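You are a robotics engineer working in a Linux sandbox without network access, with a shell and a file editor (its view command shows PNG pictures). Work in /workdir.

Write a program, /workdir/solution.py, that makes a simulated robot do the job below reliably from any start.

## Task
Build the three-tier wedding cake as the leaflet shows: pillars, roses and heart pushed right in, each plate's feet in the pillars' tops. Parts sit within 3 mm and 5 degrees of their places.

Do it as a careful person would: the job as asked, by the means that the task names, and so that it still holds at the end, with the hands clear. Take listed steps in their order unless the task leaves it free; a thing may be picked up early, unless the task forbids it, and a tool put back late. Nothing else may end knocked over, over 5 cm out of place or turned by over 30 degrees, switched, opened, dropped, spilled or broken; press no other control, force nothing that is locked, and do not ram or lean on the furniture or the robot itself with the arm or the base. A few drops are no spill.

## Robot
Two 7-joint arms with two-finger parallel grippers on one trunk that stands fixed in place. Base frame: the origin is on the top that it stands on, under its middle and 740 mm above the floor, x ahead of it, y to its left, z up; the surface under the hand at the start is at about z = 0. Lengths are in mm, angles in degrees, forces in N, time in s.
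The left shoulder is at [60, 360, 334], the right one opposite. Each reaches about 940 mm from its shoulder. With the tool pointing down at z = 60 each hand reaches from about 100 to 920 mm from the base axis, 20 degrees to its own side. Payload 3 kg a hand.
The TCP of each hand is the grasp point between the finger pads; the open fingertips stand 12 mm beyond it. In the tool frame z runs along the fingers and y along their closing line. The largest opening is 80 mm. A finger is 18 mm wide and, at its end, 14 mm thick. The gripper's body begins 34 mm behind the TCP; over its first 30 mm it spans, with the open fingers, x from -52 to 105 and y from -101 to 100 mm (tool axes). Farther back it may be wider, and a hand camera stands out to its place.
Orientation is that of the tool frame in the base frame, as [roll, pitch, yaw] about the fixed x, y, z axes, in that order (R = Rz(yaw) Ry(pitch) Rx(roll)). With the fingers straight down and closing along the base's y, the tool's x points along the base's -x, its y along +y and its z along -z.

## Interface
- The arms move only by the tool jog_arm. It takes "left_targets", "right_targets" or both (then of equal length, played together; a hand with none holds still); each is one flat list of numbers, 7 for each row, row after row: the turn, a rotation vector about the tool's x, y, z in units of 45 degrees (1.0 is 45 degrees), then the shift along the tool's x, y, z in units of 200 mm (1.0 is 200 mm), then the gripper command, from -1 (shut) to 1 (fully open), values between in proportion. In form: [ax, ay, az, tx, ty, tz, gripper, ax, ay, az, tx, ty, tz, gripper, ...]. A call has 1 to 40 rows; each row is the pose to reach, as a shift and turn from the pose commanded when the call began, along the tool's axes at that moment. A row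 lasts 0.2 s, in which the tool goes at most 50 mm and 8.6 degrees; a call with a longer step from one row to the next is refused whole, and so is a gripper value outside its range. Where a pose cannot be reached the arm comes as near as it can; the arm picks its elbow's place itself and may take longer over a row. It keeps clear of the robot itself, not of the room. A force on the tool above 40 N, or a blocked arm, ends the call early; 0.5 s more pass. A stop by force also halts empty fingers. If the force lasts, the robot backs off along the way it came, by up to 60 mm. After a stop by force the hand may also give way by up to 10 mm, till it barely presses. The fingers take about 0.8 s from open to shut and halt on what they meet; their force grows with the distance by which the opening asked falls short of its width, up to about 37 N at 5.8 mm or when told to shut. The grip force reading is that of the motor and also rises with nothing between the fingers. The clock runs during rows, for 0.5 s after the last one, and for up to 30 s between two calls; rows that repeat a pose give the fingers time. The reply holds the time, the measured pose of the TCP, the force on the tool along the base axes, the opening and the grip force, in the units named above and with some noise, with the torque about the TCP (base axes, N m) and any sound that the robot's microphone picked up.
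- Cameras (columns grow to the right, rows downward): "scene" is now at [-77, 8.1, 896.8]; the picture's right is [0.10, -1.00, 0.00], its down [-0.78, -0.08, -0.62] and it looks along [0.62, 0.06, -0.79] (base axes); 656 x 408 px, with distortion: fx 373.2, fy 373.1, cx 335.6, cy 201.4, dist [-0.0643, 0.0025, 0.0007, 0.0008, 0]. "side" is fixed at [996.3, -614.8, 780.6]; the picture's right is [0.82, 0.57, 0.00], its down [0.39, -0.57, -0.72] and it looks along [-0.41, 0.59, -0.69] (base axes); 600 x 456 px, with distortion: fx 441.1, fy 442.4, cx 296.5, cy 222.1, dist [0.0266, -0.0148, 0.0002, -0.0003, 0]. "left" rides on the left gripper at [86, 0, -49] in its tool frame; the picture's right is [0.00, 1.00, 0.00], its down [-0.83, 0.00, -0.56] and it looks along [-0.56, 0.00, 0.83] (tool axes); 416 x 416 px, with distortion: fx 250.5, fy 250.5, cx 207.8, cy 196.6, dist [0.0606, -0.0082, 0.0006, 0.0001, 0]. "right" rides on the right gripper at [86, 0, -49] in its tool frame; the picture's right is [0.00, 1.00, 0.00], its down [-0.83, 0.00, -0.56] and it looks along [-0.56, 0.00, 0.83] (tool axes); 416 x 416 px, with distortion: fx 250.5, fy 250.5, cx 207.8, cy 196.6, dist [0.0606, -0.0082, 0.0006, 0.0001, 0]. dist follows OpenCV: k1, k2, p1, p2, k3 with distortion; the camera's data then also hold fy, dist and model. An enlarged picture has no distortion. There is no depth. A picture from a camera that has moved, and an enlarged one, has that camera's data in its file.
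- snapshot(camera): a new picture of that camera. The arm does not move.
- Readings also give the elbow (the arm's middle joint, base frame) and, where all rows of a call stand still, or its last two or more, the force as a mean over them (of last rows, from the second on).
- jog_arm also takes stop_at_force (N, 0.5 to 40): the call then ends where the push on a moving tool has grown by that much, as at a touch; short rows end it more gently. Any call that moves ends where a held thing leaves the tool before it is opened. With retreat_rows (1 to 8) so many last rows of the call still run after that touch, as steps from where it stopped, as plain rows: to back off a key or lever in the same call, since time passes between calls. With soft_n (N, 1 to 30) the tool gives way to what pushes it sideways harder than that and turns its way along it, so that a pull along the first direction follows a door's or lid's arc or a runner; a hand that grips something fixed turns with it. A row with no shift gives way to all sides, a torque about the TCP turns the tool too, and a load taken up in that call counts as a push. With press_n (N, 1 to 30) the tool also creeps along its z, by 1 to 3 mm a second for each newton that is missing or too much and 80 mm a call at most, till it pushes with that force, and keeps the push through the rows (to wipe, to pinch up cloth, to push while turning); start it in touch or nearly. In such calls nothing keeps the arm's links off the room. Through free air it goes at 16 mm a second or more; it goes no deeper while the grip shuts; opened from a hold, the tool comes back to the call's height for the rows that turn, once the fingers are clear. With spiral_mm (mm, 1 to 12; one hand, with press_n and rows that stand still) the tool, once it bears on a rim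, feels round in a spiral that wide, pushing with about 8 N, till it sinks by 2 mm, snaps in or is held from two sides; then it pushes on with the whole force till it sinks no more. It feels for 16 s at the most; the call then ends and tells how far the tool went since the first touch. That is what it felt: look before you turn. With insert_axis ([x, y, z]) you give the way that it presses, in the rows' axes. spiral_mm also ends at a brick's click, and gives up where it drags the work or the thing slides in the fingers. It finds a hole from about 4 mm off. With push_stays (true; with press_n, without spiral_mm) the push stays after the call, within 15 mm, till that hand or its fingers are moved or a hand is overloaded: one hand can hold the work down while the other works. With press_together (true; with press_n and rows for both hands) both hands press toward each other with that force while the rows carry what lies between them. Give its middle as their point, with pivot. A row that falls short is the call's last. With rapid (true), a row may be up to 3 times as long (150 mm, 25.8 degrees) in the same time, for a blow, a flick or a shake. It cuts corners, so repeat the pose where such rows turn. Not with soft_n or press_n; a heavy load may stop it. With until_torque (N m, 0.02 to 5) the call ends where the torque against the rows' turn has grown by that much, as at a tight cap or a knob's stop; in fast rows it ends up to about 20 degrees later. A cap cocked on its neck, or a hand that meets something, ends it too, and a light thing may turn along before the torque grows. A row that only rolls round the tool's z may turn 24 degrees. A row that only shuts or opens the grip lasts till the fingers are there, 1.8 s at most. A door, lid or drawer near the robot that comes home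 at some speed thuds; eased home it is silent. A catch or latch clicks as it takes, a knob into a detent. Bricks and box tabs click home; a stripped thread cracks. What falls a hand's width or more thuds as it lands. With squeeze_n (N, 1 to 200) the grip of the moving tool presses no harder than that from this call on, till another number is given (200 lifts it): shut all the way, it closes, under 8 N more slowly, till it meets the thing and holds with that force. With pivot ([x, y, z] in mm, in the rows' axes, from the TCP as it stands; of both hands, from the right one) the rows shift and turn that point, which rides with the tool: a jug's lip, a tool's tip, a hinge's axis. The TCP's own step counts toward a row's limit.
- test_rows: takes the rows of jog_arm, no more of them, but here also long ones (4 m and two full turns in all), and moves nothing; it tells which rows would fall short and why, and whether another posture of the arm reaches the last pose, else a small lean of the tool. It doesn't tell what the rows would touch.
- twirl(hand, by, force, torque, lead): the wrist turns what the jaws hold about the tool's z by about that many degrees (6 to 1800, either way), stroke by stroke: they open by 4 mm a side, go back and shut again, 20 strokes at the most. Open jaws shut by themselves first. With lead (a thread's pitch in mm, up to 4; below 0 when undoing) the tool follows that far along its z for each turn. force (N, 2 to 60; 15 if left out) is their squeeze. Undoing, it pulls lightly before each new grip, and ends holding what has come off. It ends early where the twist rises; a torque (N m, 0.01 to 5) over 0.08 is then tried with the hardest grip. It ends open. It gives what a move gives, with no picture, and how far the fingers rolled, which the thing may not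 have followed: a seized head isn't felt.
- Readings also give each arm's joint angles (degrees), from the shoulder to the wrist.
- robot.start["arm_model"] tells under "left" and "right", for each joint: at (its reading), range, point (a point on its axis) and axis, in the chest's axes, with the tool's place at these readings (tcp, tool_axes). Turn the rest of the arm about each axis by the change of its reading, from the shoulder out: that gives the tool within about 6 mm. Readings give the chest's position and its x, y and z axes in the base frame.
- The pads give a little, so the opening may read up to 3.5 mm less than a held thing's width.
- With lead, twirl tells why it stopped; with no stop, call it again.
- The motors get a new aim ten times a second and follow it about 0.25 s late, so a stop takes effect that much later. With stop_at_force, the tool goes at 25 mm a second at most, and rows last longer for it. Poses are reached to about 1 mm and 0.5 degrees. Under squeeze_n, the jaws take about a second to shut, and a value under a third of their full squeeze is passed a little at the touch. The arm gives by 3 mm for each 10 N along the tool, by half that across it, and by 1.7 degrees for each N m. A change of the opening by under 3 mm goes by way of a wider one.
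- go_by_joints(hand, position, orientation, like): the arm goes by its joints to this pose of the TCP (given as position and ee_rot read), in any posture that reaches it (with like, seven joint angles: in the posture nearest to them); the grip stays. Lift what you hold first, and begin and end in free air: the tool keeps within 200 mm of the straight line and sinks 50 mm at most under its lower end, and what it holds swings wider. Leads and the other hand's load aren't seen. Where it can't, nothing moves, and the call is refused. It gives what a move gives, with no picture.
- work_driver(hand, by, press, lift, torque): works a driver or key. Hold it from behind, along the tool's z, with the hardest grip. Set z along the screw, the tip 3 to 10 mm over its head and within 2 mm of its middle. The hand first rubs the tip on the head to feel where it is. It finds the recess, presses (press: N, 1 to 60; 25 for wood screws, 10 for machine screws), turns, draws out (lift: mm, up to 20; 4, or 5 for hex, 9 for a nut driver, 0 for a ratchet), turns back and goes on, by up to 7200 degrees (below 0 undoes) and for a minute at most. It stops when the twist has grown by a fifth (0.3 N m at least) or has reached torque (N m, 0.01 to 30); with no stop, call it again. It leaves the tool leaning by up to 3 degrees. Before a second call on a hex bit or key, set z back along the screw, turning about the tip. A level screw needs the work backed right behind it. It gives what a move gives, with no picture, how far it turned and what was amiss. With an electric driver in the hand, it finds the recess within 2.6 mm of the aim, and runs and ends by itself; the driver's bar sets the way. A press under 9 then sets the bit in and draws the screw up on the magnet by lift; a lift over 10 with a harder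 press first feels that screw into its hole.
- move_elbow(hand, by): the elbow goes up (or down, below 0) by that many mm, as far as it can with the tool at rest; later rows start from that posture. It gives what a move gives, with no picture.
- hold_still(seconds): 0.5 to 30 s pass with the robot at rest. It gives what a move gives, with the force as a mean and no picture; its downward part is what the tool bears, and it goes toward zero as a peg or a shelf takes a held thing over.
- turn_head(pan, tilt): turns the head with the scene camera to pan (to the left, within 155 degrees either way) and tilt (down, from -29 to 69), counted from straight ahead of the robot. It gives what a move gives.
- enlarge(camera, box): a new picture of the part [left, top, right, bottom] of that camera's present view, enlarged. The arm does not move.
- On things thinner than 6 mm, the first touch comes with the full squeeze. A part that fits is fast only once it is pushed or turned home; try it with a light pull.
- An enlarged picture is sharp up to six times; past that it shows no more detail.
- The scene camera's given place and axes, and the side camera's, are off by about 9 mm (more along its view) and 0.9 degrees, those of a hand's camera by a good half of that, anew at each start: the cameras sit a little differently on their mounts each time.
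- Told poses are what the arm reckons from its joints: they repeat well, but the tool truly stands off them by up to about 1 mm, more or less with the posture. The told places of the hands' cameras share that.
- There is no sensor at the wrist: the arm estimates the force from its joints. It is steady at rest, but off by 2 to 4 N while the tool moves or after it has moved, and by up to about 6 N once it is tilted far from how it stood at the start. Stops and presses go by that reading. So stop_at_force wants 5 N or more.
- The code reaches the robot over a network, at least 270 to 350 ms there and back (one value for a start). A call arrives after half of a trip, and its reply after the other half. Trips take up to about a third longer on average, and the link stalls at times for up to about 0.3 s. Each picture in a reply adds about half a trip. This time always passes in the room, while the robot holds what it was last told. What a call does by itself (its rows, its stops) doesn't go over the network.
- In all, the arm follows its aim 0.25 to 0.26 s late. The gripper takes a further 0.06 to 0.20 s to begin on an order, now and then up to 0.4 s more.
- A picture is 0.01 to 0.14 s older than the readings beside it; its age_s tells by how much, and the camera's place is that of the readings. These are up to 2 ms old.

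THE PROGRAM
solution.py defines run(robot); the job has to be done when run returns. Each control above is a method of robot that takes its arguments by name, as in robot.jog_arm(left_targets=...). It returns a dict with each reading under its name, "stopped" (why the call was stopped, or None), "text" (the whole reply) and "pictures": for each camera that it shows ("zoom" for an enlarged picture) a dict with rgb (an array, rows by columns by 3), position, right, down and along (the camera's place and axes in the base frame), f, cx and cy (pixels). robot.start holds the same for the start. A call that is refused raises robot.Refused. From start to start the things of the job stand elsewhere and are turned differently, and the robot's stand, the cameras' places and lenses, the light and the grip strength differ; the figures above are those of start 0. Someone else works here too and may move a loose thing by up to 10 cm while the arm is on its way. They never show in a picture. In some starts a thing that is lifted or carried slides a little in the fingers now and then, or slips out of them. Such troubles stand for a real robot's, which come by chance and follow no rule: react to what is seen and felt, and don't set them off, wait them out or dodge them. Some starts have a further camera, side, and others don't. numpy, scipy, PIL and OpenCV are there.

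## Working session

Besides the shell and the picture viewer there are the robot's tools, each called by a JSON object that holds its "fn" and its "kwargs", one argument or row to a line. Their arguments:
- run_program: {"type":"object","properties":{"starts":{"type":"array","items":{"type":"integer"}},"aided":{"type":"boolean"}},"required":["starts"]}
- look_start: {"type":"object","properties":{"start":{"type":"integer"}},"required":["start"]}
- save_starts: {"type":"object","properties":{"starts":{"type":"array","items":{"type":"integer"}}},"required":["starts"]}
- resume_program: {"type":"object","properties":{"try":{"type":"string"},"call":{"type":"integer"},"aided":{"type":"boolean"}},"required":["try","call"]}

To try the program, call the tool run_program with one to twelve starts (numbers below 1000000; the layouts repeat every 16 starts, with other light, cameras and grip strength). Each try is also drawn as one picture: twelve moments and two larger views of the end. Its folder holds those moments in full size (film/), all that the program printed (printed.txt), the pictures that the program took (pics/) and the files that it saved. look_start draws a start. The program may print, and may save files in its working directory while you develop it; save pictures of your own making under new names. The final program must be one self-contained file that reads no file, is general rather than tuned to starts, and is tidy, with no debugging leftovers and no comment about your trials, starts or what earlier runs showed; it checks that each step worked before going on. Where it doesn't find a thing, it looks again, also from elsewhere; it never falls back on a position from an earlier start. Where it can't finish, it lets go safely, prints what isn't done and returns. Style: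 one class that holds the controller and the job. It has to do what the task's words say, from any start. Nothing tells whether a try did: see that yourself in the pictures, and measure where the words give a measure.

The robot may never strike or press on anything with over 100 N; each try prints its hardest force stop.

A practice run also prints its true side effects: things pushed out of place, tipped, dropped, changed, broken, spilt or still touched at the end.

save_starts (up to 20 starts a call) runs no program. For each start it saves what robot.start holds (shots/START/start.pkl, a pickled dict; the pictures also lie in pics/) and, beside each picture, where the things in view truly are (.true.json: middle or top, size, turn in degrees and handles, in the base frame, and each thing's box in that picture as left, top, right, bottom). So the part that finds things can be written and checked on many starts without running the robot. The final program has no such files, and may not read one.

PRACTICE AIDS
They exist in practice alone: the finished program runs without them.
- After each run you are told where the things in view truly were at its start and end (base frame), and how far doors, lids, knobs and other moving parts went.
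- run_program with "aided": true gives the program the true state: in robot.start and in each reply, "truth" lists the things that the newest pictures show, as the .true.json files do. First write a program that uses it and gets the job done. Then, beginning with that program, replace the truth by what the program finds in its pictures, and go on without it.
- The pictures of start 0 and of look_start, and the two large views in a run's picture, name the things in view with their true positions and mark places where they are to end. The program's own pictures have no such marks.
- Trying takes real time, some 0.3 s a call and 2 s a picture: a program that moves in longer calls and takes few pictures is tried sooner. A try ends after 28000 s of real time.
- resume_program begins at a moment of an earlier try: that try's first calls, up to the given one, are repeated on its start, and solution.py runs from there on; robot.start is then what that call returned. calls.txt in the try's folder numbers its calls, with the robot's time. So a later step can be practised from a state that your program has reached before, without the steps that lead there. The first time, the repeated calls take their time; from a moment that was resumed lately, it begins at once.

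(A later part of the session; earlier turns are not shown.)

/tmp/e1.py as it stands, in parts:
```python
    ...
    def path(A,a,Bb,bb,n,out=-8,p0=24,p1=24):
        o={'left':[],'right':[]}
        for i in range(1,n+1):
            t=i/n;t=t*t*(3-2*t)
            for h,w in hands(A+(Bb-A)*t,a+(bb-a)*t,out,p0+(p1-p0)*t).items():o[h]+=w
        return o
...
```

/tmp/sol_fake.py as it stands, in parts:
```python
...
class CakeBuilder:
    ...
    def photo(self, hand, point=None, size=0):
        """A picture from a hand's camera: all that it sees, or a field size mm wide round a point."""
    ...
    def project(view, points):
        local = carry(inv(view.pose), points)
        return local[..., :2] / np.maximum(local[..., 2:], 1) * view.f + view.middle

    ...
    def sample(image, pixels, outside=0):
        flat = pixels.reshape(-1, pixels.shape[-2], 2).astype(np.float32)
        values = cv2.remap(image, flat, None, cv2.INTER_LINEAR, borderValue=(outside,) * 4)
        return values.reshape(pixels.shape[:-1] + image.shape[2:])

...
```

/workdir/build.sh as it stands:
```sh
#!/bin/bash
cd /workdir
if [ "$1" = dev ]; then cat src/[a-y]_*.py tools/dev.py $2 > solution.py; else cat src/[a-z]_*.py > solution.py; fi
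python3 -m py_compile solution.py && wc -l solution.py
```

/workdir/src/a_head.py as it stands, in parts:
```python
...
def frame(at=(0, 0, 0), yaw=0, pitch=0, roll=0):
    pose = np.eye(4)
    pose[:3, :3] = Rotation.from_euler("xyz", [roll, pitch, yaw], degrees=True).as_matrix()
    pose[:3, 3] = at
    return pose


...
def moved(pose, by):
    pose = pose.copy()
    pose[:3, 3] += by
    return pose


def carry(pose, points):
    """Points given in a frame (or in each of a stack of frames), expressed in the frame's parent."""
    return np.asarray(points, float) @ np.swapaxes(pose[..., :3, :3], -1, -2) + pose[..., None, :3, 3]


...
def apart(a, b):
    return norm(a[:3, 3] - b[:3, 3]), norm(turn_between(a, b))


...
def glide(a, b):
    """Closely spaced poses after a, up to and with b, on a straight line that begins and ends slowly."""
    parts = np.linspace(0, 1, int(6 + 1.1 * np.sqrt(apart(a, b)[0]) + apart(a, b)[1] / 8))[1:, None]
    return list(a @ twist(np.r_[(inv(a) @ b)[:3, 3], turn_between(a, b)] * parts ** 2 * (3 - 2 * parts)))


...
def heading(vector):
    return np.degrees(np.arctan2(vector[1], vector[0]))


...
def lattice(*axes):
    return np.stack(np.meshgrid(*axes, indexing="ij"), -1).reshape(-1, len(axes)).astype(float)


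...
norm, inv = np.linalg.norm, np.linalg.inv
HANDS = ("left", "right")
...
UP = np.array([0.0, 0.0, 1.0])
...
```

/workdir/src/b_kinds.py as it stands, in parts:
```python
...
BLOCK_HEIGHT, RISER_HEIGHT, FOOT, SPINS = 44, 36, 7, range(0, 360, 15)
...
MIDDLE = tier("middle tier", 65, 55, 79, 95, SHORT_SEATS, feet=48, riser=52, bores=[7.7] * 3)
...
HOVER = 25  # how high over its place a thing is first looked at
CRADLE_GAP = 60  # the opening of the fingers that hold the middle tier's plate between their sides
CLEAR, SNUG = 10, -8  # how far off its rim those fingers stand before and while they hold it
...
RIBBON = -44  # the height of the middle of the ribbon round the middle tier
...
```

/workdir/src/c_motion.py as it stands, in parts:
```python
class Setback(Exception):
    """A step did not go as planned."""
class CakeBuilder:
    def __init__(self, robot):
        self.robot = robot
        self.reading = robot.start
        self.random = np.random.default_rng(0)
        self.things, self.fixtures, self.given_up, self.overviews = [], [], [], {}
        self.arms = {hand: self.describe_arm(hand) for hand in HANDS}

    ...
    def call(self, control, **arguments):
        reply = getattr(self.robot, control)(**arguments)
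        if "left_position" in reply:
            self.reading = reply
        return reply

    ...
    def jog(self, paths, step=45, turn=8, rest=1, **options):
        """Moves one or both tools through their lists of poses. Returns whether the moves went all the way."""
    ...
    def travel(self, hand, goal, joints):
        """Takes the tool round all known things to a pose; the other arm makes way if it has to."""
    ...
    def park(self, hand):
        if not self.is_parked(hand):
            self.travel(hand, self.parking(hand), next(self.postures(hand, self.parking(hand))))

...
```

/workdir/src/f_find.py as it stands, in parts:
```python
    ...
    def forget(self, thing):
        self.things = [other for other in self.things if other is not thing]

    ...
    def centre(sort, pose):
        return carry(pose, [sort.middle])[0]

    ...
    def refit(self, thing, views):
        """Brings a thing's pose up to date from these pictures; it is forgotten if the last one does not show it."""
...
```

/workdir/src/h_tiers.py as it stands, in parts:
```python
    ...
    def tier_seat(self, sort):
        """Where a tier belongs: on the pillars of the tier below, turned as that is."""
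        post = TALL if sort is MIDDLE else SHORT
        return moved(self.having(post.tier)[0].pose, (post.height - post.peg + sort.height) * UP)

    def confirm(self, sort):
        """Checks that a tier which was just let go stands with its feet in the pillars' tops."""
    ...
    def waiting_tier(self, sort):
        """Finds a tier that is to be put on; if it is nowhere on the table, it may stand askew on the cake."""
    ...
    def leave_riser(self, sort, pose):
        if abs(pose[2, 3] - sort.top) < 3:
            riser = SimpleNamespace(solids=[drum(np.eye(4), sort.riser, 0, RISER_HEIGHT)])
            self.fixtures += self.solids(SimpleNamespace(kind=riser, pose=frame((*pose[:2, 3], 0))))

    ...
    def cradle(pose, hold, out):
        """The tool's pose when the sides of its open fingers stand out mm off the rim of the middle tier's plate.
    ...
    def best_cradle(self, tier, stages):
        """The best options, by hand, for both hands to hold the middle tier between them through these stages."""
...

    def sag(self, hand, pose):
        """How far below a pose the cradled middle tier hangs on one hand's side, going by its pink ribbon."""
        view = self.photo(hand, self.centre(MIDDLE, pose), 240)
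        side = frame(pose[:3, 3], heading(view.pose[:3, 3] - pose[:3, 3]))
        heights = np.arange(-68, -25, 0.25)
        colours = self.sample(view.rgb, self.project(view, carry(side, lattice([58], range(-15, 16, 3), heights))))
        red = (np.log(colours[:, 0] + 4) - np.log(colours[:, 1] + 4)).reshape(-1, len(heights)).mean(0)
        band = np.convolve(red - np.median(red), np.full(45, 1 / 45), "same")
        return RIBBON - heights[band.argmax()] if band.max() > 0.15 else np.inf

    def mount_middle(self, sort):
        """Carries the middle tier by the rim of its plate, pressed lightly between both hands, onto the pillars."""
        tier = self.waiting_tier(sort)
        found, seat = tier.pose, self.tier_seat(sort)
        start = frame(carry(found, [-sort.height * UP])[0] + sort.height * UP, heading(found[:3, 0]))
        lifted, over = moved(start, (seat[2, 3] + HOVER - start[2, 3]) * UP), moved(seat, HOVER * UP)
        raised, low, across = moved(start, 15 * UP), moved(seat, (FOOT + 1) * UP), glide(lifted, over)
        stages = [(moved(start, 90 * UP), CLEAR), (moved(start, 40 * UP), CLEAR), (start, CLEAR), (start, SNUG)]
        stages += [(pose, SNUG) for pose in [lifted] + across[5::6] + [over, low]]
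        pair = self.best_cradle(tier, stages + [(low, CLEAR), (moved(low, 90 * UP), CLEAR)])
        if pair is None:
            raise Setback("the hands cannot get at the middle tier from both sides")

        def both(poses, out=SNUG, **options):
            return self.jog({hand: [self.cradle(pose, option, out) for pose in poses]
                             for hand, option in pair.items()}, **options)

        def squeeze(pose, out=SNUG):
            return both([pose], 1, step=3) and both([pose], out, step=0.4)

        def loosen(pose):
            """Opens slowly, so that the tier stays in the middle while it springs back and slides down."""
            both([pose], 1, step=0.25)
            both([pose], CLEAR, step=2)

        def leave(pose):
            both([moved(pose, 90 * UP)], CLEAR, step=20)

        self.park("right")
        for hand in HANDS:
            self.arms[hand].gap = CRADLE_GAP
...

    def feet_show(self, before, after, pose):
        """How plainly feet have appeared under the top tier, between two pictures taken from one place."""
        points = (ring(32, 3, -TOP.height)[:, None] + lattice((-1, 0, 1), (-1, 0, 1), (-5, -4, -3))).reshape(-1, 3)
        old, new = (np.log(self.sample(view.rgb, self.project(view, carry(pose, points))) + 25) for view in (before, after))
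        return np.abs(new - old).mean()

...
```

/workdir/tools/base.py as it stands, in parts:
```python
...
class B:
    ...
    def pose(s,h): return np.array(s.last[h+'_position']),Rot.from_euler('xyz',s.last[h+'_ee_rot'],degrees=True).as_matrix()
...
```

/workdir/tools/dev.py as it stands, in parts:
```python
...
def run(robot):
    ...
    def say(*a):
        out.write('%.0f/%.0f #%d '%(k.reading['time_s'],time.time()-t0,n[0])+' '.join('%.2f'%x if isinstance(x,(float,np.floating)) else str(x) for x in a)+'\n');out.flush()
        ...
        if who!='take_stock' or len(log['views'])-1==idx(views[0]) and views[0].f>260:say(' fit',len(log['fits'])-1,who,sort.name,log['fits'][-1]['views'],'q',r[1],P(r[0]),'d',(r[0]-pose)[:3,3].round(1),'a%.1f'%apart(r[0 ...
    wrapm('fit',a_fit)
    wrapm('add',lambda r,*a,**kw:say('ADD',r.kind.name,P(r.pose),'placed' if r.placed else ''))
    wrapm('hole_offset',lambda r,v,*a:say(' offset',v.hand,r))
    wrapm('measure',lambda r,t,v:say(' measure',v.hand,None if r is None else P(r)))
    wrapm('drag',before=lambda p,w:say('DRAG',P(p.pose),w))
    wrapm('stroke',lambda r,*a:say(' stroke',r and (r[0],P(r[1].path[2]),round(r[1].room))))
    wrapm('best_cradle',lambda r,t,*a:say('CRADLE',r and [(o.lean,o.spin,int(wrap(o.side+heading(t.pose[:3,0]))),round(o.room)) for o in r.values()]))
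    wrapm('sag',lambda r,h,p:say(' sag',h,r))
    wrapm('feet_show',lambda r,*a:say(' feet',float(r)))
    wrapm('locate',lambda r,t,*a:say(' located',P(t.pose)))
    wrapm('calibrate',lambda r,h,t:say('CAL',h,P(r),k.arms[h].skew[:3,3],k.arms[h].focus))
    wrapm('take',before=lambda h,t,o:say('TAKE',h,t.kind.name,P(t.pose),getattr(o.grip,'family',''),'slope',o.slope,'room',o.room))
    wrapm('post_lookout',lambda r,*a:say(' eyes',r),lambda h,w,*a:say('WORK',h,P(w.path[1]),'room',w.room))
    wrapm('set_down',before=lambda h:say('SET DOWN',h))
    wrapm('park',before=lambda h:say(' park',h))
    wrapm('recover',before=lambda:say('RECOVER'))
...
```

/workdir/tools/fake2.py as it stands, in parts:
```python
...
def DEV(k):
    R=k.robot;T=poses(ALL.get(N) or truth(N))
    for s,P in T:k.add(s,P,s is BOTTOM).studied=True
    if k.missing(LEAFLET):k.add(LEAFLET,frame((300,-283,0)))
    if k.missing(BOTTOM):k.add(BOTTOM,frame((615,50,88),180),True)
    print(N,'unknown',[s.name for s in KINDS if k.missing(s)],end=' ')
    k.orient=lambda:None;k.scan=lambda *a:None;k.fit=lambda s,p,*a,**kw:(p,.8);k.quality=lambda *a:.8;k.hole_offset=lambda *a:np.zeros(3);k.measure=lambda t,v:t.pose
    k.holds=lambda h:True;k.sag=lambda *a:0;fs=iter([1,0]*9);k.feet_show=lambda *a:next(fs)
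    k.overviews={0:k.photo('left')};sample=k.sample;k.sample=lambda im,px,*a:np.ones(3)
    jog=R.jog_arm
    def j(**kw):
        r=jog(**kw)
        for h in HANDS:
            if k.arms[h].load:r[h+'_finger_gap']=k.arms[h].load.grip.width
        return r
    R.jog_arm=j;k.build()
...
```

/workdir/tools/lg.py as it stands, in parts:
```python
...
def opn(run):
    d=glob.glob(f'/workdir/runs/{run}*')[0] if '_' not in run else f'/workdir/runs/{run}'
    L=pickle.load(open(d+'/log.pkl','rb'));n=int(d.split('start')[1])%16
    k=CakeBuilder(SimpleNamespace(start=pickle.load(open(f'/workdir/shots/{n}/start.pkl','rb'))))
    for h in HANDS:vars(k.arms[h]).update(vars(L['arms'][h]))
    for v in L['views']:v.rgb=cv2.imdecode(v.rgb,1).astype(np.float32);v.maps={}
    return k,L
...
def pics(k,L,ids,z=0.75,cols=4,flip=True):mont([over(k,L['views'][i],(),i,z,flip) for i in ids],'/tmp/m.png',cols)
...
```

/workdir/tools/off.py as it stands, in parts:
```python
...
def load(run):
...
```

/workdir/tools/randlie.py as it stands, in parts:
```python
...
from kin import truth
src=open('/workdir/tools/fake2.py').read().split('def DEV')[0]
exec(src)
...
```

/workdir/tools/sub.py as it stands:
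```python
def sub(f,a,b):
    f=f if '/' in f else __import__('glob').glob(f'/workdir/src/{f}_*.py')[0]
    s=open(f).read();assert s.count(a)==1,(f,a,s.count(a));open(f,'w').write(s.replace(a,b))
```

```bash
cd /workdir && export PYTHONPATH=$PYTHONPATH:tools && python3 - <<'E'
from sub import sub
s=open('src/h_tiers.py').read()
a=s.index("    def sag(self");b=s.index("    def feet_show")
s=s[:a]+'''    def sag(self, hand, pose):
        """How far below a pose the cradled middle tier hangs at three spots of the pink ribbon on one hand's side."""
        view = self.photo(hand, self.centre(MIDDLE, pose), 240)
        facing, heights, sags = heading(view.pose[:3, 3] - pose[:3, 3]), np.arange(-68, -25, 0.25), []
        for turn in -20, 0, 20:
            spots = carry(frame(pose[:3, 3], facing + turn), lattice([60], range(-6, 7, 2), heights))
            colours = np.log(self.sample(view.rgb, self.project(view, spots)) + 4)
            red = (colours[:, 0] - colours[:, 1]).reshape(-1, len(heights)).mean(0)
            band = np.convolve(red - np.median(red), np.full(45, 1 / 45), "same")
            sags.append(RIBBON - heights[band.argmax()] if band.max() > 0.15 else np.inf)
        return sags

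    def mount_middle(self, sort):
        """Carries the middle tier by the rim of its plate, pressed lightly between both hands, onto the pillars."""
        tier = self.waiting_tier(sort)
        found, seat = tier.pose, self.tier_seat(sort)
        start = frame(carry(found, [-sort.height * UP])[0] + sort.height * UP, heading(found[:3, 0]))
        lifted, over = moved(start, (seat[2, 3] + HOVER - start[2, 3]) * UP), moved(seat, HOVER * UP)
        raised, low, across = moved(start, (FOOT + 2) * UP), moved(seat, (FOOT + 1) * UP), glide(lifted, over)
        stages = [(moved(start, 90 * UP), CLEAR), (moved(start, 40 * UP), CLEAR), (start, CLEAR), (start, SNUG)]
        stages += [(pose, SNUG) for pose in [lifted] + across[5::6] + [over, low]]
        pair = self.best_cradle(tier, stages + [(low, CLEAR), (moved(low, 90 * UP), CLEAR)])
        if pair is None:
            raise Setback("the hands cannot get at the middle tier from both sides")
        snug = SNUG - min(self.slips + max(25 - pair["left"].lean, 0) / 3, 2.5)

        def both(poses, out=snug, **options):
            return self.jog({hand: [self.cradle(pose, hold, out) for pose in poses] for hand, hold in pair.items()}, **options)

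        def sags(pose):
            return np.array([self.sag(hand, pose) for hand, hold in pair.items() if not hold.spin])

        def squeeze(pose, out=snug):
            return both([pose], 1, step=3) and both([pose], out / 2, step=0.4) and both([pose], out, step=0.2)

        def loosen(pose):
            """Opens slowly, so that the tier stays in the middle while it springs back and slides down."""
            both([pose], 1, step=0.25)
            both([pose], CLEAR, step=2)

        def leave(pose):
            both([moved(pose, 90 * UP)], CLEAR, step=20)

        def give_up(pose, reason):
            self.slips += 1
            loosen(pose)
            leave(pose)
            raise Setback(reason)

        self.park("right")
        for hand in HANDS:
            self.arms[hand].gap = CRADLE_GAP
            self.travel(hand, pair[hand].path[0], pair[hand].way[0])
        self.refit(tier, [self.photo(hand, self.centre(sort, start), 240) for hand in HANDS])
        if apart(tier.pose, found)[0] > 3:
            raise Setback("the middle tier was moved")
        if not (both([moved(start, 30 * UP)], CLEAR) and both([start], CLEAR, step=5, stop_at_force=8)):
            leave(start)
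            raise Setback("the hands met something beside the middle tier")
        if not (squeeze(start) and both(glide(start, raised), rest=10)) or np.abs(sags(raised)).mean(1).max() > 4.5:
            give_up(raised, "the middle tier did not come up between the hands")
        self.forget(tier)
        self.leave_riser(sort, start)
        if not both(glide(raised, lifted) + across):
            both([lifted], step=15, turn=2)
            back = raised if np.median(sags(lifted)) < 9 else lifted
            both([back], step=5, stop_at_force=6)
            give_up(back, "the middle tier could not be carried to the cake")
        sag = np.median(sags(over))
        if sag > 12:
            give_up(over, "the middle tier slipped from between the hands")
        low = moved(low, max(sag, 0) * UP)
        both(glide(over, low), rest=2)
        loosen(low)
        for out in -2, -4, SNUG:
            if np.abs(sags(seat)).max() < 1.8:
                break
            low = moved(seat, 3 * UP)
            squeeze(low, out)
            loosen(low)
        leave(low)
        self.confirm(sort)

'''+s[b:]
open('src/h_tiers.py','w').write(s)
sub('c',"self.arms = {hand","self.slips = 0\n        self.arms = {hand")
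sub('tools/dev.py',"say(' sag',h,r)","say(' sag',h,'/'.join('%.1f'%x for x in r),[(t['centre'],t['tilt']) for t in k.truth or [] if 'middle' in t['name']])")
sub('tools/fake2.py',"k.sag=lambda *a:0","k.sag=lambda *a:[0,0,0]")
E
cat > /tmp/x.py <<'E'
def DEV(k):
    sag=k.sag;n=[0]
    def s(h,p):
        n[0]+=1
        if n[0]<=2:
            sag(h,p)
            for i in range(2):k.call('hold_still',seconds=8);k.say('F',k.reading['left_wrist_force'],k.reading['right_wrist_force']);r=sag(h,p)
            return r
        return sag(h,p)
    k.sag=s;k.survey=lambda:None
    k.mount_middle(MIDDLE)
E
./build.sh dev "/tmp/resume.py /tmp/x.py"
```

```text
1725 solution.py
```

{"fn": "resume_program", "kwargs": {
  "try": "021_start110",
  "call": 277,
  "aided": true
}}

```text
start 110: the program ran to its end; ended at 736 s after 42 calls; force stops 0; side effects: none; picture: runs/022_start110/film.png
truly, at the start (base frame, mm): middle cake tier middle [550.0, 288.0, 62.0], turned 108.0 degrees; top cake tier middle [559.0, -233.0, 57.0], turned 93.0 degrees; heart topper middle [709.0, 430.0, 60.0], turned 99.0 degrees; tall white pillar middle [742.0, -316.0, 56.0], turned 123.0 degrees; short gold pillar middle [747.0, -371.0, 13.0], turned -25.0 degrees; sugar rose middle [739.0, 241.0, 47.0], turned 99.0 degrees; tall white pillar middle [705.0, -219.0, 56.0], turned 110.0 degrees; short gold pillar middle [761.0, -199.0, 53.0], turned 110.0 degrees; sugar rose middle [729.0, 304.0, 47.0], turned 99.0 degrees; tall white pillar middle [580.0, -130.0, 13.0], turned -138.0 degrees; short gold pillar middle [677.0, -77.0, 18.0], turned -164.0 degrees; sugar rose middle [719.0, 367.0, 47.0], turned 99.0 degrees; bottom cake tier middle [615.0, 50.0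, 44.0], turned 90.0 degrees; narrow wooden riser middle [559.0, -233.0, 18.0], turned 93.0 degrees; wide wooden riser middle [550.0, 288.0, 18.0], turned 108.0 degrees; wedding cake leaflet middle [331.0, -134.0, 133.0], turned 104.0 degrees
truly, at the end (base frame, mm): middle cake tier middle [615.0, 50.0, 174.0], turned 89.0 degrees; top cake tier middle [559.0, -233.0, 57.0], turned 93.0 degrees; heart topper middle [709.0, 430.0, 60.0], turned 99.0 degrees; tall white pillar middle [639.0, 8.0, 100.0], turned -141.0 degrees; short gold pillar middle [745.0, -396.0, 13.0], turned -97.0 degrees; sugar rose middle [694.0, 50.0, 91.0], turned 83.0 degrees; tall white pillar middle [639.0, 92.0, 100.0], turned 140.0 degrees; short gold pillar middle [761.0, -199.0, 53.0], turned 110.0 degrees; sugar rose middle [576.0, -18.0, 91.0], turned 69.0 degrees; tall white pillar middle [567.0, 51.0, 100.0], turned 30.0 degrees; short gold pillar middle [590.0, -409.0, 13.0], turned -10.0 degrees; sugar rose middle [575.0, 119.0, 91.0], turned 68.0 degrees; bottom cake tier middle [615.0, 50.0, 44.0], turned 90.0 degrees; wide wooden riser middle [550.0, 288.0, 18.0], turned 108.0 degrees; wedding cake leaflet middle [331.0, -134.0, 133.0], turned 104.0 degrees
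```

```bash
cd /workdir; grep -v photo runs/022_start110/trace.txt | cut -c1-150 | sed 's/  \. jog//' | head -90
```

```text
570/0 #0  park left
573/3 #1  l 10 [340.1 530.  420. ] t179.9 y-180.0 lag [0.14 0.1 ] F [1.1 1.1 0.9] gap 45.20 0.10 
579/10 #2  r 28 [530.3 147.1 302.2] t169.3 y-101.0 lag [0.28 0.21] F [0.5 0.3 0.2] gap 32.50 0.00 
579/12 #3  measure right [550.4 287.7  95. ] t0.0 y-161.6
579/12 #3  park right
587/22 #4  r 29 [ 340.4 -530.1  419.5] t180.0 y180.0 lag [0.63 0.  ] F [-0.5 -0.1  0.4] gap 32.50 0.00 
590/25 #5  l 11 [501.1 319.1 264.3] t179.5 y149.8 lag [0.88 0.36] F [-1.6  1.1 -1.1] gap 45.20 0.00 
590/26 #6  measure left [550.8 288.1  95. ] t0.0 y-161.6
590/26 #6  fit 0 locate middle tier [0, 1] q 0.75 [551.1 288.1  94.3] t0.4 y-161.6 d [ 0.5  0.2 -0.7] a0.4
590/26 #6  located [550.6 287.9  95. ] t0.0 y-161.6
590/51 #6 CRADLE [(27, 180, 42, 5), (27, 0, -137, 6)]
590/51 #6  park right
620/79 #7  l 17 [618.8 349.8 124.3] t152.8 y-137.6 lag [0.78 0.27] F [0.9 0.5 0.8] gap 60.30 0.00 
626/87 #8  r 28 [483.1 226.1 124.5] t152.9 y-137.6 lag [0.35 0.11] F [-1.7  1.   0. ] gap 59.50 0.00 
628/90 #9   . go_ r 0 [483.6 226.5 124.4] t153.2 y-137.7 lag [0.76 0.22] F [-2.   2.4  0.7] gap 59.50 0.10 
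628/93 #11  fit 1 refit middle tier [2, 3] q 0.74 [550.7 288.   95. ] t0.0 y-161.6 d [0.1 0.1 0. ] a0.0
631/94 #12  l 3 [617.9 349.4  64.2] t152.9 y-137.6 lag [0.72 0.13] F [-0.6  2.5  0.5] gap 60.30 0.00 
631/94 #12  r 3 [483.2 226.6  64.2] t153.2 y-137.6 lag [0.73 0.2 ] F [-0.8  1.6 -0.1] gap 59.50 0.10 
633/97 #13  l 8 [618.5 349.7  34.6] t152.9 y-137.6 lag [0.35 0.21] F [0.9 1.7 1.2] gap 60.30 0.00 
633/97 #13  r 8 [482.9 226.2  34.8] t153.2 y-137.6 lag [0.12 0.2 ] F [-0.4  1.  -0.1] gap 59.50 0.10 
635/99 #14  l 4 [612.  343.6  34.6] t152.9 y-137.7 lag [0.46 0.17] F [1.7 2.1 0.3] gap 60.30 0.20 
635/99 #14  r 4 [490.  232.5  34.9] t153.2 y-137.6 lag [0.4 0.2] F [-0.2  0.8 -0.7] gap 59.50 0.00 
638/107 #15  l 14 [609.7 341.9  35. ] t153.1 y-137.6 lag [2.51 0.13] F [ 2.8  3.4 -4.2] gap 60.30 0.30 
638/107 #15  r 14 [492.  235.3  34.2] t153.1 y-137.4 lag [1.53 0.26] F [-2.8 -1.2  0.3] gap 59.80 0.20 
644/117 #16  l 22 [607.5 339.   35. ] t153.1 y-137.6 lag [2.99 0.13] F [ 4.1  6.  -1.5] gap 60.30 0.70 
644/117 #16  r 22 [494.6 237.9  34.2] t153.2 y-137.5 lag [1.88 0.25] F [-5.7 -2.   1.2] gap 59.80 0.00 
648/126 #17  l 18 [606.3 337.8  43.3] t153.0 y-137.6 lag [1.49 0.09] F [ 1.9  4.7 -2.4] gap 60.30 0.30 
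648/126 #17  r 18 [495.6 237.7  43.2] t153.3 y-137.5 lag [1.15 0.33] F [-3.3 -1.1 -0.7] gap 59.50 0.20 
648/128 #18  sag right 1.8/2.0/1.8 [([550.0, 288.0, 69.0], 0)]
658/144 #19 F [1.9, 4.2, -2.1] [-2.6, -0.9, -1.0]
658/146 #20  sag right 1.8/2.0/1.8 [([550.0, 288.0, 69.0], 0)]
667/161 #21 F [1.7, 4.0, -1.3] [-2.5, -0.7, -0.4]
667/163 #22  sag right 1.8/2.0/1.8 [([550.0, 288.0, 69.0], 0)]
676/180 #23  l 40 [683.3  81.7 171.8] t153.2 y-155.7 lag [1.51 0.25] F [ 3.7  3.9 -3.2] gap 60.60 0.50 
676/180 #23  r 40 [547.1  21.2 171.2] t153.2 y-155.7 lag [0.85 0.25] F [-3.9  1.1 -0.7] gap 59.80 1.00 
678/182 #24  l 2 [682.7  80.3 172. ] t153.2 y-155.7 lag [0.64 0.31] F [ 4.   3.4 -1.1] gap 60.30 0.30 
678/182 #24  r 2 [547.3  20.3 171.4] t153.1 y-155.8 lag [0.84 0.18] F [-3.6  0.9 -2.1] gap 59.80 0.40 
678/184 #25  sag right 1.8/2.0/2.0 [([615.0, 50.0, 197.0], 1)]
687/198 #26 F [3.8, 2.7, -2.4] [-3.4, 0.9, -1.8]
687/199 #27  sag right 1.8/2.0/2.2 [([615.0, 50.0, 197.0], 1)]
696/213 #28 F [3.6, 2.7, -3.0] [-4.0, 1.1, -1.6]
696/215 #29  sag right 1.8/2.0/2.2 [([615.0, 50.0, 197.0], 1)]
700/221 #30  l 11 [682.5  80.3 156.1] t153.2 y-155.7 lag [0.85 0.33] F [ 4.8  2.9 -2.1] gap 60.30 0.60 
700/221 #30  r 11 [547.5  19.9 156.2] t153.1 y-155.8 lag [0.77 0.18] F [-3.5  0.  -1.2] gap 59.80 0.60 
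708/239 #31  l 38 [689.9  82.9 156.4] t153.2 y-155.8 lag [0.96 0.26] F [ 2.3  1.9 -2.3] gap 60.60 0.30 
708/239 #31  r 38 [540.3  17.  156. ] t153.1 y-155.9 lag [1.18 0.14] F [-2.1  1.2 -0.5] gap 59.50 0.30 
710/244 #32  l 6 [698.2  86.7 157.1] t153.1 y-155.8 lag [0.78 0.19] F [0.5 2.3 0.2] gap 60.30 0.20 
710/244 #32  r 6 [532.   12.8 156.8] t153.1 y-155.8 lag [0.49 0.18] F [-0.8  0.9  1.2] gap 59.50 0.00 
710/245 #33  sag right -0.8/-0.8/-0.8 [([615.0, 50.0, 174.0], 0)]
713/247 #34  l 6 [698.9  87.2 246.5] t153.2 y-155.8 lag [0.38 0.26] F [-0.6  1.9 -1.1] gap 60.30 0.00 
713/247 #34  r 6 [531.2  12.7 246.6] t153.1 y-155.9 lag [0.39 0.14] F [0.8 1.3 0.2] gap 59.50 0.10 
713/247 #34 ADD middle tier [615.1  50.  207. ] t0.0 y-180.0 
713/247 #34  park left
719/255 #35  l 25 [340.4 529.5 419.2] t179.9 y-180.0 lag [1.04 0.14] F [ 0.6  3.  -0.8] gap 60.30 0.00 
721/258 #36  r 6 [558.7  25.6 379.5] t179.7 y-160.9 lag [0.49 0.18] F [-0.4  1.3  0.3] gap 59.50 0.10 
723/260 #37   . go_ r 0 [559.3  25.4 379.4] t179.7 y-161.0 lag [0.61 0.22] F [ 0.5  1.  -0.4] gap 59.50 0.00 
723/262 #38  measure right [615.6  50.  207. ] t0.0 y178.8
723/262 #38  park right
729/268 #39  r 21 [ 339.7 -530.2  420.4] t180.0 y179.9 lag [0.56 0.1 ] F [1.1 1.7 1.1] gap 59.50 0.00 
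731/270 #40   . go_ r 0 [ 340.2 -529.7  420.2] t179.9 y-179.8 lag [0.38 0.22] F [-0.4 -0.2  0.5] gap 59.50 0.10 
736/275 #41  l 18 [578.3  96.9 376.2] t179.6 y129.7 lag [0.53 0.24] F [ 0.3  4.  -0.5] gap 60.30 0.00 
736/276 #42  measure left [615.6  49.8 207. ] t0.0 y178.9
736/277 #42  fit 2 locate middle tier [11, 12] q 0.58 [616.   49.7 206.5] t0.3 y178.8 d [ 0.4 -0.2 -0.5] a0.3
736/277 #42  located [615.6  49.9 207. ] t0.0 y178.8
736/277 #42 END MB 154 cpu 28.03
```

```bash
cd /workdir && export PYTHONPATH=$PYTHONPATH:tools && cat > tools/jumps.py <<'E'
"""things whose true place changed between pictures while no tool was near"""
import sys,pickle,glob,numpy as np
for d in sorted(sum([glob.glob(f'/workdir/runs/{r}*') for r in sys.argv[1:]],[])):
    try:L=pickle.load(open(d+'/log.pkl','rb'))
    except Exception:continue
    seen={};out=[]
    for v in L['views']:
        for t in getattr(v,'truth',None) or []:
            c=np.array(t['centre']);old=seen.setdefault(t['name'],[]);cnt=3 if 'pillar' in t['name'] and 'block' not in t['name'] or 'rose' in t['name'] else 1
            if not any(np.linalg.norm(c-o)<6 for o in old):
                near=min(np.linalg.norm(c-p[:3,3]) for p in v.tools.values())
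                if len(old)>=cnt and near>110 and c[2]<80:out.append((v.n,t['name'][:12],c.astype(int).tolist(),t['tilt']))
                old.append(c)
    print(d.split('/')[-1],out)
E
python3 tools/jumps.py 015 016 019 021
```

```text
015_start6 []Traceback (most recent call last):
  File "/workdir/tools/jumps.py", line 12, in <module>
    if len(old)>=cnt and near>110 and c[2]<80:out.append((v.n,t['name'][:12],c.astype(int).tolist(),t['tilt']))
                                                          ^^^
AttributeError: 'types.SimpleNamespace' object has no attribute 'n'
```

```bash
cd /workdir && grep -n 'TAKE\|SETBACK\|STOP\|SOUND\|SET DOWN\|DRAG' runs/021_start110/trace.txt | head -24 | cut -c1-170; echo; n=$(grep -n 'fingers missed' runs/021_start110/trace.txt | head -1 | cut -d: -f1); sed -n "$((n-16)),$((n))p" runs/021_start110/trace.txt | cut -c1-150
```

```text
147:128/162 #67 TAKE right short pillar [ 689.5 -109.5    3.4] t66.4 y111.5 (90, 8, 17.5) slope 23.57 room 2.86
158:149/185 #75 SET DOWN right
177:171/215 #85 TAKE left rose [738.6 239.8  22. ] t0.0 y0.0 (0, 3.6, 32) slope 0.00 room 9.30
204:204/259 #102   . jog l 16 [693.9  51.2 112.5] t179.5 y90.3 lag [0.46 0.36] F [1.3 0.5 1.5] gap 31.50 11.10 STOP stopped in row 16 (left hand): the force on the tool c
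213:208/266 #106 TAKE left rose [728.2 304.2  22. ] t0.0 y0.0 (0, 3.6, 32) slope 0.00 room 9.30
249:246/320 #127 TAKE left rose [719.6 366.3  22. ] t0.0 y0.0 (0, 3.6, 32) slope 0.00 room 9.30
284:282/365 #147 TAKE right tall pillar [ 705.1 -219.9    8. ] t0.0 y0.0 (0, 3.6, 17.5) slope 0.00 room 10
320:318/417 #168 TAKE right tall pillar [ 741.  -314.1    8.1] t3.1 y17.6 (0, 3.6, 17.5) slope 3.06 room 10
332:338/436 #177 SETBACK the fingers missed the tall pillar
370:366/469 #191 TAKE right tall pillar [ 611.3 -166.4   16.1] t92.7 y130.5 None slope 2.73 room 8.82
381:387/490 #199 SET DOWN right
401:408/520 #209 TAKE right tall pillar [ 447.4 -418.8   14.2] t91.2 y-100.8 (62, 8, 17.5) slope 29.25 room 10
437:454/586 #230 TAKE right tall pillar [ 749.8 -322.6   15.4] t92.1 y-56.1 None slope 17.08 room 10
449:482/614 #239 SET DOWN right
467:501/639 #248 TAKE right tall pillar [ 449.  -418.5   14.1] t91.9 y-101.0 (np.int64(-42), 8, 17.5) slope 49.91 room 10
471:509/648 #250 SETBACK there is no room to take the tall pillar this way
473:509/649 #250 TAKE right tall pillar [ 449.1 -419.1   15.4] t93.4 y-101.2 (np.int64(-52), 8, 17.5) slope 41.36 room 10
555:630/815 #295 SETBACK the middle tier slipped from between the hands
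609:732/947 #324 SETBACK the middle tier did not come up between the hands
616:742/957 #327 SETBACK the middle tier is not where it should be
630:760/978 #335 SETBACK the middle tier is not where it should be
644:779/998 #343 SETBACK the middle tier is not where it should be
658:797/1018 #351 SETBACK the middle tier is not where it should be
672:815/1038 #359 SETBACK the middle tier is not where it should be

318/414 #168  offset right None
318/414 #168  offset left [0.29 0.35 0.  ]
318/414 #168  fit 82 insert tall pillar [71, 72] q 0.42 [639.2  91.4  51.6] t0.2 y30.0 d [ 0.1 -0.3 -0.4] a0.2
318/414 #168 ADD tall pillar [639.1  91.5  52. ] t0.0 y30.0 placed
318/417 #168 TAKE right tall pillar [ 741.  -314.1    8.1] t3.1 y17.6 (0, 3.6, 17.5) slope 3.06 room 10
326/422 #169   . jog r 11 [ 742.4 -321.6  205.3] t177.0 y-72.7 lag [1.6  0.39] F [-0.1  1.   0.3] gap 32.80 0.00 
326/423 #170   photo 73 right ['mount_part', 'fetch', 'take']
326/423 #170  fit 83 refit tall pillar [73] q 0.82 [ 741.2 -314.3    8.1] t3.0 y20.7 d [ 0.2 -0.2 -0. ] a3.0
328/425 #171   . jog r 3 [ 743.8 -320.   129.3] t176.9 y-72.2 lag [1.03 0.2 ] F [-0.8  1.2  1.2] gap 32.80 0.00 
328/426 #172   photo 74 right ['mount_part', 'fetch', 'take']
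328/426 #172  fit 84 refit tall pillar [73, 74] q 0.81 [ 741.  -314.2    7.5] t3.2 y18.4 d [-0.2  0.1 -0.6] a0.8
330/427 #173   . jog r 2 [ 742.7 -319.9  103.5] t176.9 y-72.2 lag [1.59 0.19] F [0.2 0.3 2. ] gap 32.80 0.00 
332/429 #174   . jog r 6 [ 742.8 -317.7   84.4] t176.9 y-72.7 lag [1.23 0.42] F [-0.7 -0.5  0.1] gap 32.80 0.00 
335/433 #175   . jog r 4 [ 742.7 -317.6   84.3] t176.9 y-72.7 lag [1.08 0.36] F [-0.3 -0.6 -0.3] gap 0.00 32.00 
336/434 #176   . jog r 1 [ 742.7 -317.6   84.3] t176.9 y-72.7 lag [1.08 0.36] F [-0.4  0.   0. ] gap 33.00 0.00 
338/436 #177   . jog r 5 [ 743.9 -320.7  144.3] t176.9 y-72.7 lag [1.08 0.36] F [ 0.5  0.6 -0.2] gap 33.00 0.10 
338/436 #177 SETBACK the fingers missed the tall pillar
```

```bash
cd /workdir && export PYTHONPATH=$PYTHONPATH:tools && sed -i 's/for v in L\[.views.\]:/for i,v in enumerate(L["views"]):/; s/(v.n,/(i,/' tools/jumps.py && python3 tools/jumps.py 016 019 021; python3 -c "
from lg import *
k,L=opn('021_start110')
for i in (73,74,75,76):print(i,[(t['centre'],t['tilt']) for t in L['views'][i].truth if 'white' in t['name']])
pics(k,L,[73,74],0.8,2)"
```

```text
016_start0 [(76, 'tall white p', [529, -316, 13], 92)]
019_start1 []
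019_start14 [(114, 'tall white p', [588, -406, 12], 91)]
019_start3 []
019_start8 []
021_start104 [(34, 'short gold p', [762, 22, 13], 93), (38, 'short gold p', [560, 553, 13], 91)]
021_start110 [(39, 'short gold p', [590, -409, 13], 93), (75, 'tall white p', [776, -362, 13], 92), (75, 'short gold p', [745, -396, 13], 93), (84, 'tall white p', [438, -466, 12], 91), (124, 'middle cake ', [571, 303, 61], 3)]
021_start111 []
021_start114 [(75, 'tall white p', [586, -404, 13], 92)]
021_start117 []
021_start122 [(34, 'tall white p', [607, -155, 13], 92), (78, 'tall white p', [612, -172, 12], 91), (92, 'top cake tie', [600, -304, 39], 21), (92, 'tall white p', [619, -436, 13], 91)]
73 [([742.0, -316.0, 56.0], 3), ([639.0, 92.0, 100.0], 0), ([580.0, -130.0, 13.0], 92)]
74 [([742.0, -316.0, 56.0], 3), ([639.0, 92.0, 100.0], 0), ([580.0, -130.0, 13.0], 92)]
75 [([776.0, -362.0, 13.0], 92), ([639.0, 92.0, 100.0], 0), ([580.0, -130.0, 13.0], 92)]
76 [([776.0, -362.0, 13.0], 92), ([639.0, 92.0, 100.0], 0), ([580.0, -130.0, 13.0], 92)]
```

View /tmp/m.png

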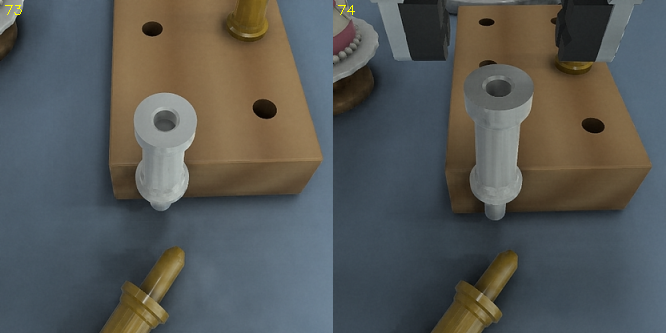

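```bash
cd /workdir && n=$(grep -n 'no free way' runs/021_start117/trace.txt | head -1 | cut -d: -f1); sed -n "$((n-27)),$((n+3))p" runs/021_start117/trace.txt | grep -v 'photo\|offset\|fit' | cut -c1-130; echo; grep -n 'TAKE\|SETBACK\|STOP\|SOUND\|SET DOWN\|DRAG' runs/021_start122/trace.txt | head -24 | cut -c1-150;  n=$(grep -n 'SET DOWN' runs/021_start122/trace.txt | head -1 | cut -d: -f1); sed -n "$((n-10)),$((n+6))p" runs/021_start122/trace.txt | grep -v photo| cut -c1-250
```

```text
322/454 #168   . jog l 40 [355.8  83.1 335.4] t129.5 y-34.7 lag [0.56 0.09] F [ 0.7 -1.6 -1.3] gap 45.40 0.00 
326/460 #169   . jog l 15 [327.1 177.1 290.8] t144.0 y149.4 lag [0.35 0.22] F [ 2.   0.7 -0.2] gap 45.40 0.00 
327/462 #170   . jog l 3 [326.9 177.6 232.5] t144.0 y149.5 lag [0.81 0.25] F [-0.3 -0.8  0.8] gap 45.40 0.10 
331/467 #171   . jog r 13 [567.6  50.3 240.5] t179.9 y-90.4 lag [0.63 0.23] F [-0.5 -0.3 -1. ] gap 17.90 11.60 
332/469 #172   . jog r 3 [566.9  50.5 189.6] t179.9 y-90.4 lag [0.48 0.23] F [-0.3 -0.2  0.4] gap 17.90 11.50 
332/469 #172  eyes ['right', 'left']
335/475 #175   . jog r 4 [567.   49.7 174.1] t179.9 y-90.4 lag [0.68 0.2 ] F [-1.4  0.1 -1.6] gap 17.90 11.90 
341/484 #178   . jog r 19 [567.7  49.3 128.8] t179.9 y-90.4 lag [0.41 0.25] F [ 0.7  0.1 -0.7] gap 17.90 11.50 
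342/487 #179   . jog r 1 [567.6  49.2 128.7] t179.9 y-90.4 lag [0.3  0.25] F [ 0.7  0.1 -0.9] gap 33.00 0.00 
344/489 #180   . jog r 5 [567.6  49.4 188.7] t179.9 y-90.4 lag [0.45 0.25] F [ 0.7  0.5 -0.9] gap 33.00 0.00 
344/491 #182 ADD tall pillar [567.3  50.1  52. ] t0.0 y29.8 placed
344/491 #182  park left
344/492 #182 SETBACK there is no free way for the left hand
344/492 #182 RECOVER
344/492 #182  park left
344/492 #182 SETBACK there is no free way for the left hand

122:115/163 #60 DRAG [ 712.8 -124.9   14.3] t90.4 y-162.4 [-61.95 -19.66   0.  ]
147:161/218 #74 TAKE left rose [734.2 291.9  22. ] t0.0 y0.0 (0, 3.6, 32) slope 0.00 room 9.30
184:201/276 #96 TAKE left rose [723.7 230.4  22. ] t0.0 y0.0 (0, 3.6, 32) slope 0.00 room 9.30
221:238/333 #118 TAKE left rose [743.6 355.1  22. ] t0.0 y0.0 (0, 3.6, 32) slope 0.00 room 9.30
256:272/379 #138 TAKE right tall pillar [ 726.6 -234.1    8. ] t0.0 y0.0 (0, 3.6, 17.5) slope 0.00 room 10
294:318/448 #160 TAKE right tall pillar [ 730.1 -294.7    8. ] t0.0 y0.0 (0, 3.6, 17.5) slope 0.00 room 10
329:354/496 #180 TAKE right tall pillar [ 652.5 -139.9   15.1] t91.4 y-161.5 None slope 20.05 room 9.90
341:376/521 #189 SET DOWN right
342:379/525 #190   . jog r 13 [ 605.  -246.9  161.3] t167.3 y-50.7 lag [206.87  40.71] F [-0.7 -0.6  1.6] gap 30.80 0.00 STOP stopped in row 7 (right 
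343:379/525 #190 SETBACK the right hand met something on its way
383:433/601 #212 TAKE right tall pillar [ 658.6 -157.5   13.4] t91.0 y-163.3 None slope 35.01 room 2.44
396:458/629 #221 SET DOWN right
415:478/658 #231 TAKE right tall pillar [ 629.4 -388.9   14.2] t90.6 y-101.8 (62, 3.6, 17.5) slope 28.63 room 10
422:484/666 #235 SETBACK there is no room to take the tall pillar this way
424:484/666 #235 TAKE right tall pillar [ 629.3 -389.1   13. ] t90.4 y-101.8 (62, 8, 17.5) slope 28.38 room 10
528:642/909 #292 TAKE right short pillar [ 789.4 -289.1   16. ] t0.0 y0.0 (np.int64(-15), 3.6, 17.5) slope 15.00 room 10
561:679/971 #312 TAKE right short pillar [ 783.8 -226.4   16. ] t0.0 y0.0 (0, 3.6, 17.5) slope 0.00 room 10
594:715/1027 #332 TAKE right short pillar [ 731.2 -117.4   -0.5] t0.0 y0.0 (0, 3.6, 17.5) slope 0.00 room 5.62
634:767/1109 #357 SETBACK the top tier is not where it should be
719:862/1255 #418 SETBACK no top tier was found
724:870/1262 #420 SETBACK the top tier is not where it should be
804:957/1387 #478 SETBACK no top tier was found
809:964/1393 #480 SETBACK the top tier is not where it should be
895:1050/1520 #541 SETBACK no top tier was found
364/503 #182   . jog r 4 [ 581.2 -140.2  148.9] t159.8 y-72.2 lag [0.41 0.18] F [-0.3 -0.2  2. ] gap 71.00 0.00 
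364/505 #183  fit 76 refit tall pillar [76] q 0.90 [ 652.5 -139.8   16.3] t92.8 y-161.6 d [-0.   0.   1.3] a2.4
366/507 #184   . jog r 3 [ 579.8 -140.3   73.9] t160.1 y-72.4 lag [0.83 0.24] F [-0.8  0.6  2.6] gap 71.00 0.00 
366/508 #185  fit 77 refit tall pillar [76, 77] q 0.90 [ 652.7 -139.8   15.5] t92.4 y-161.6 d [ 0.2 -0.  -0.8] a2.7
368/509 #186   . jog r 2 [ 584.8 -148.4   49.4] t159.8 y-72.7 lag [0.55 0.11] F [-0.9 -1.4  2.4] gap 71.00 0.00 
370/511 #187   . jog r 6 [ 588.  -155.1   31.4] t159.8 y-72.7 lag [0.51 0.38] F [ 1.  -0.2  2.5] gap 71.00 0.10 
372/515 #188   . jog r 4 [ 587.9 -155.    31.5] t159.8 y-72.3 lag [0.37 0.17] F [ 0.2 -0.7  1.8] gap 59.50 11.10 
376/521 #189   . jog r 3 [ 587.3 -154.9   92. ] t159.8 y-72.3 lag [0.61 0.17] F [-0.4 -0.2  0.4] gap 59.50 10.80 
376/521 #189 SET DOWN right
379/525 #190   . jog r 13 [ 605.  -246.9  161.3] t167.3 y-50.7 lag [206.87  40.71] F [-0.7 -0.6  1.6] gap 30.80 0.00 STOP stopped in row 7 (right hand): the held thing left the tool; the commanded pose is now the measured one
379/525 #190 SETBACK the right hand met something on its way
379/525 #190 RECOVER
380/527 #191   . jog r 1 [ 605.1 -243.6  161.4] t167.3 y-50.5 lag [3.3 0.2] F [0.7 0.2 1.5] gap 70.50 0.10 
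382/528 #192   . jog r 2 [ 605.1 -243.6  161.4] t167.3 y-50.5 lag [3.3 0.2] F [ 0.3 -0.3  1.6] gap 70.50 0.00 
382/528 #192  park left
```

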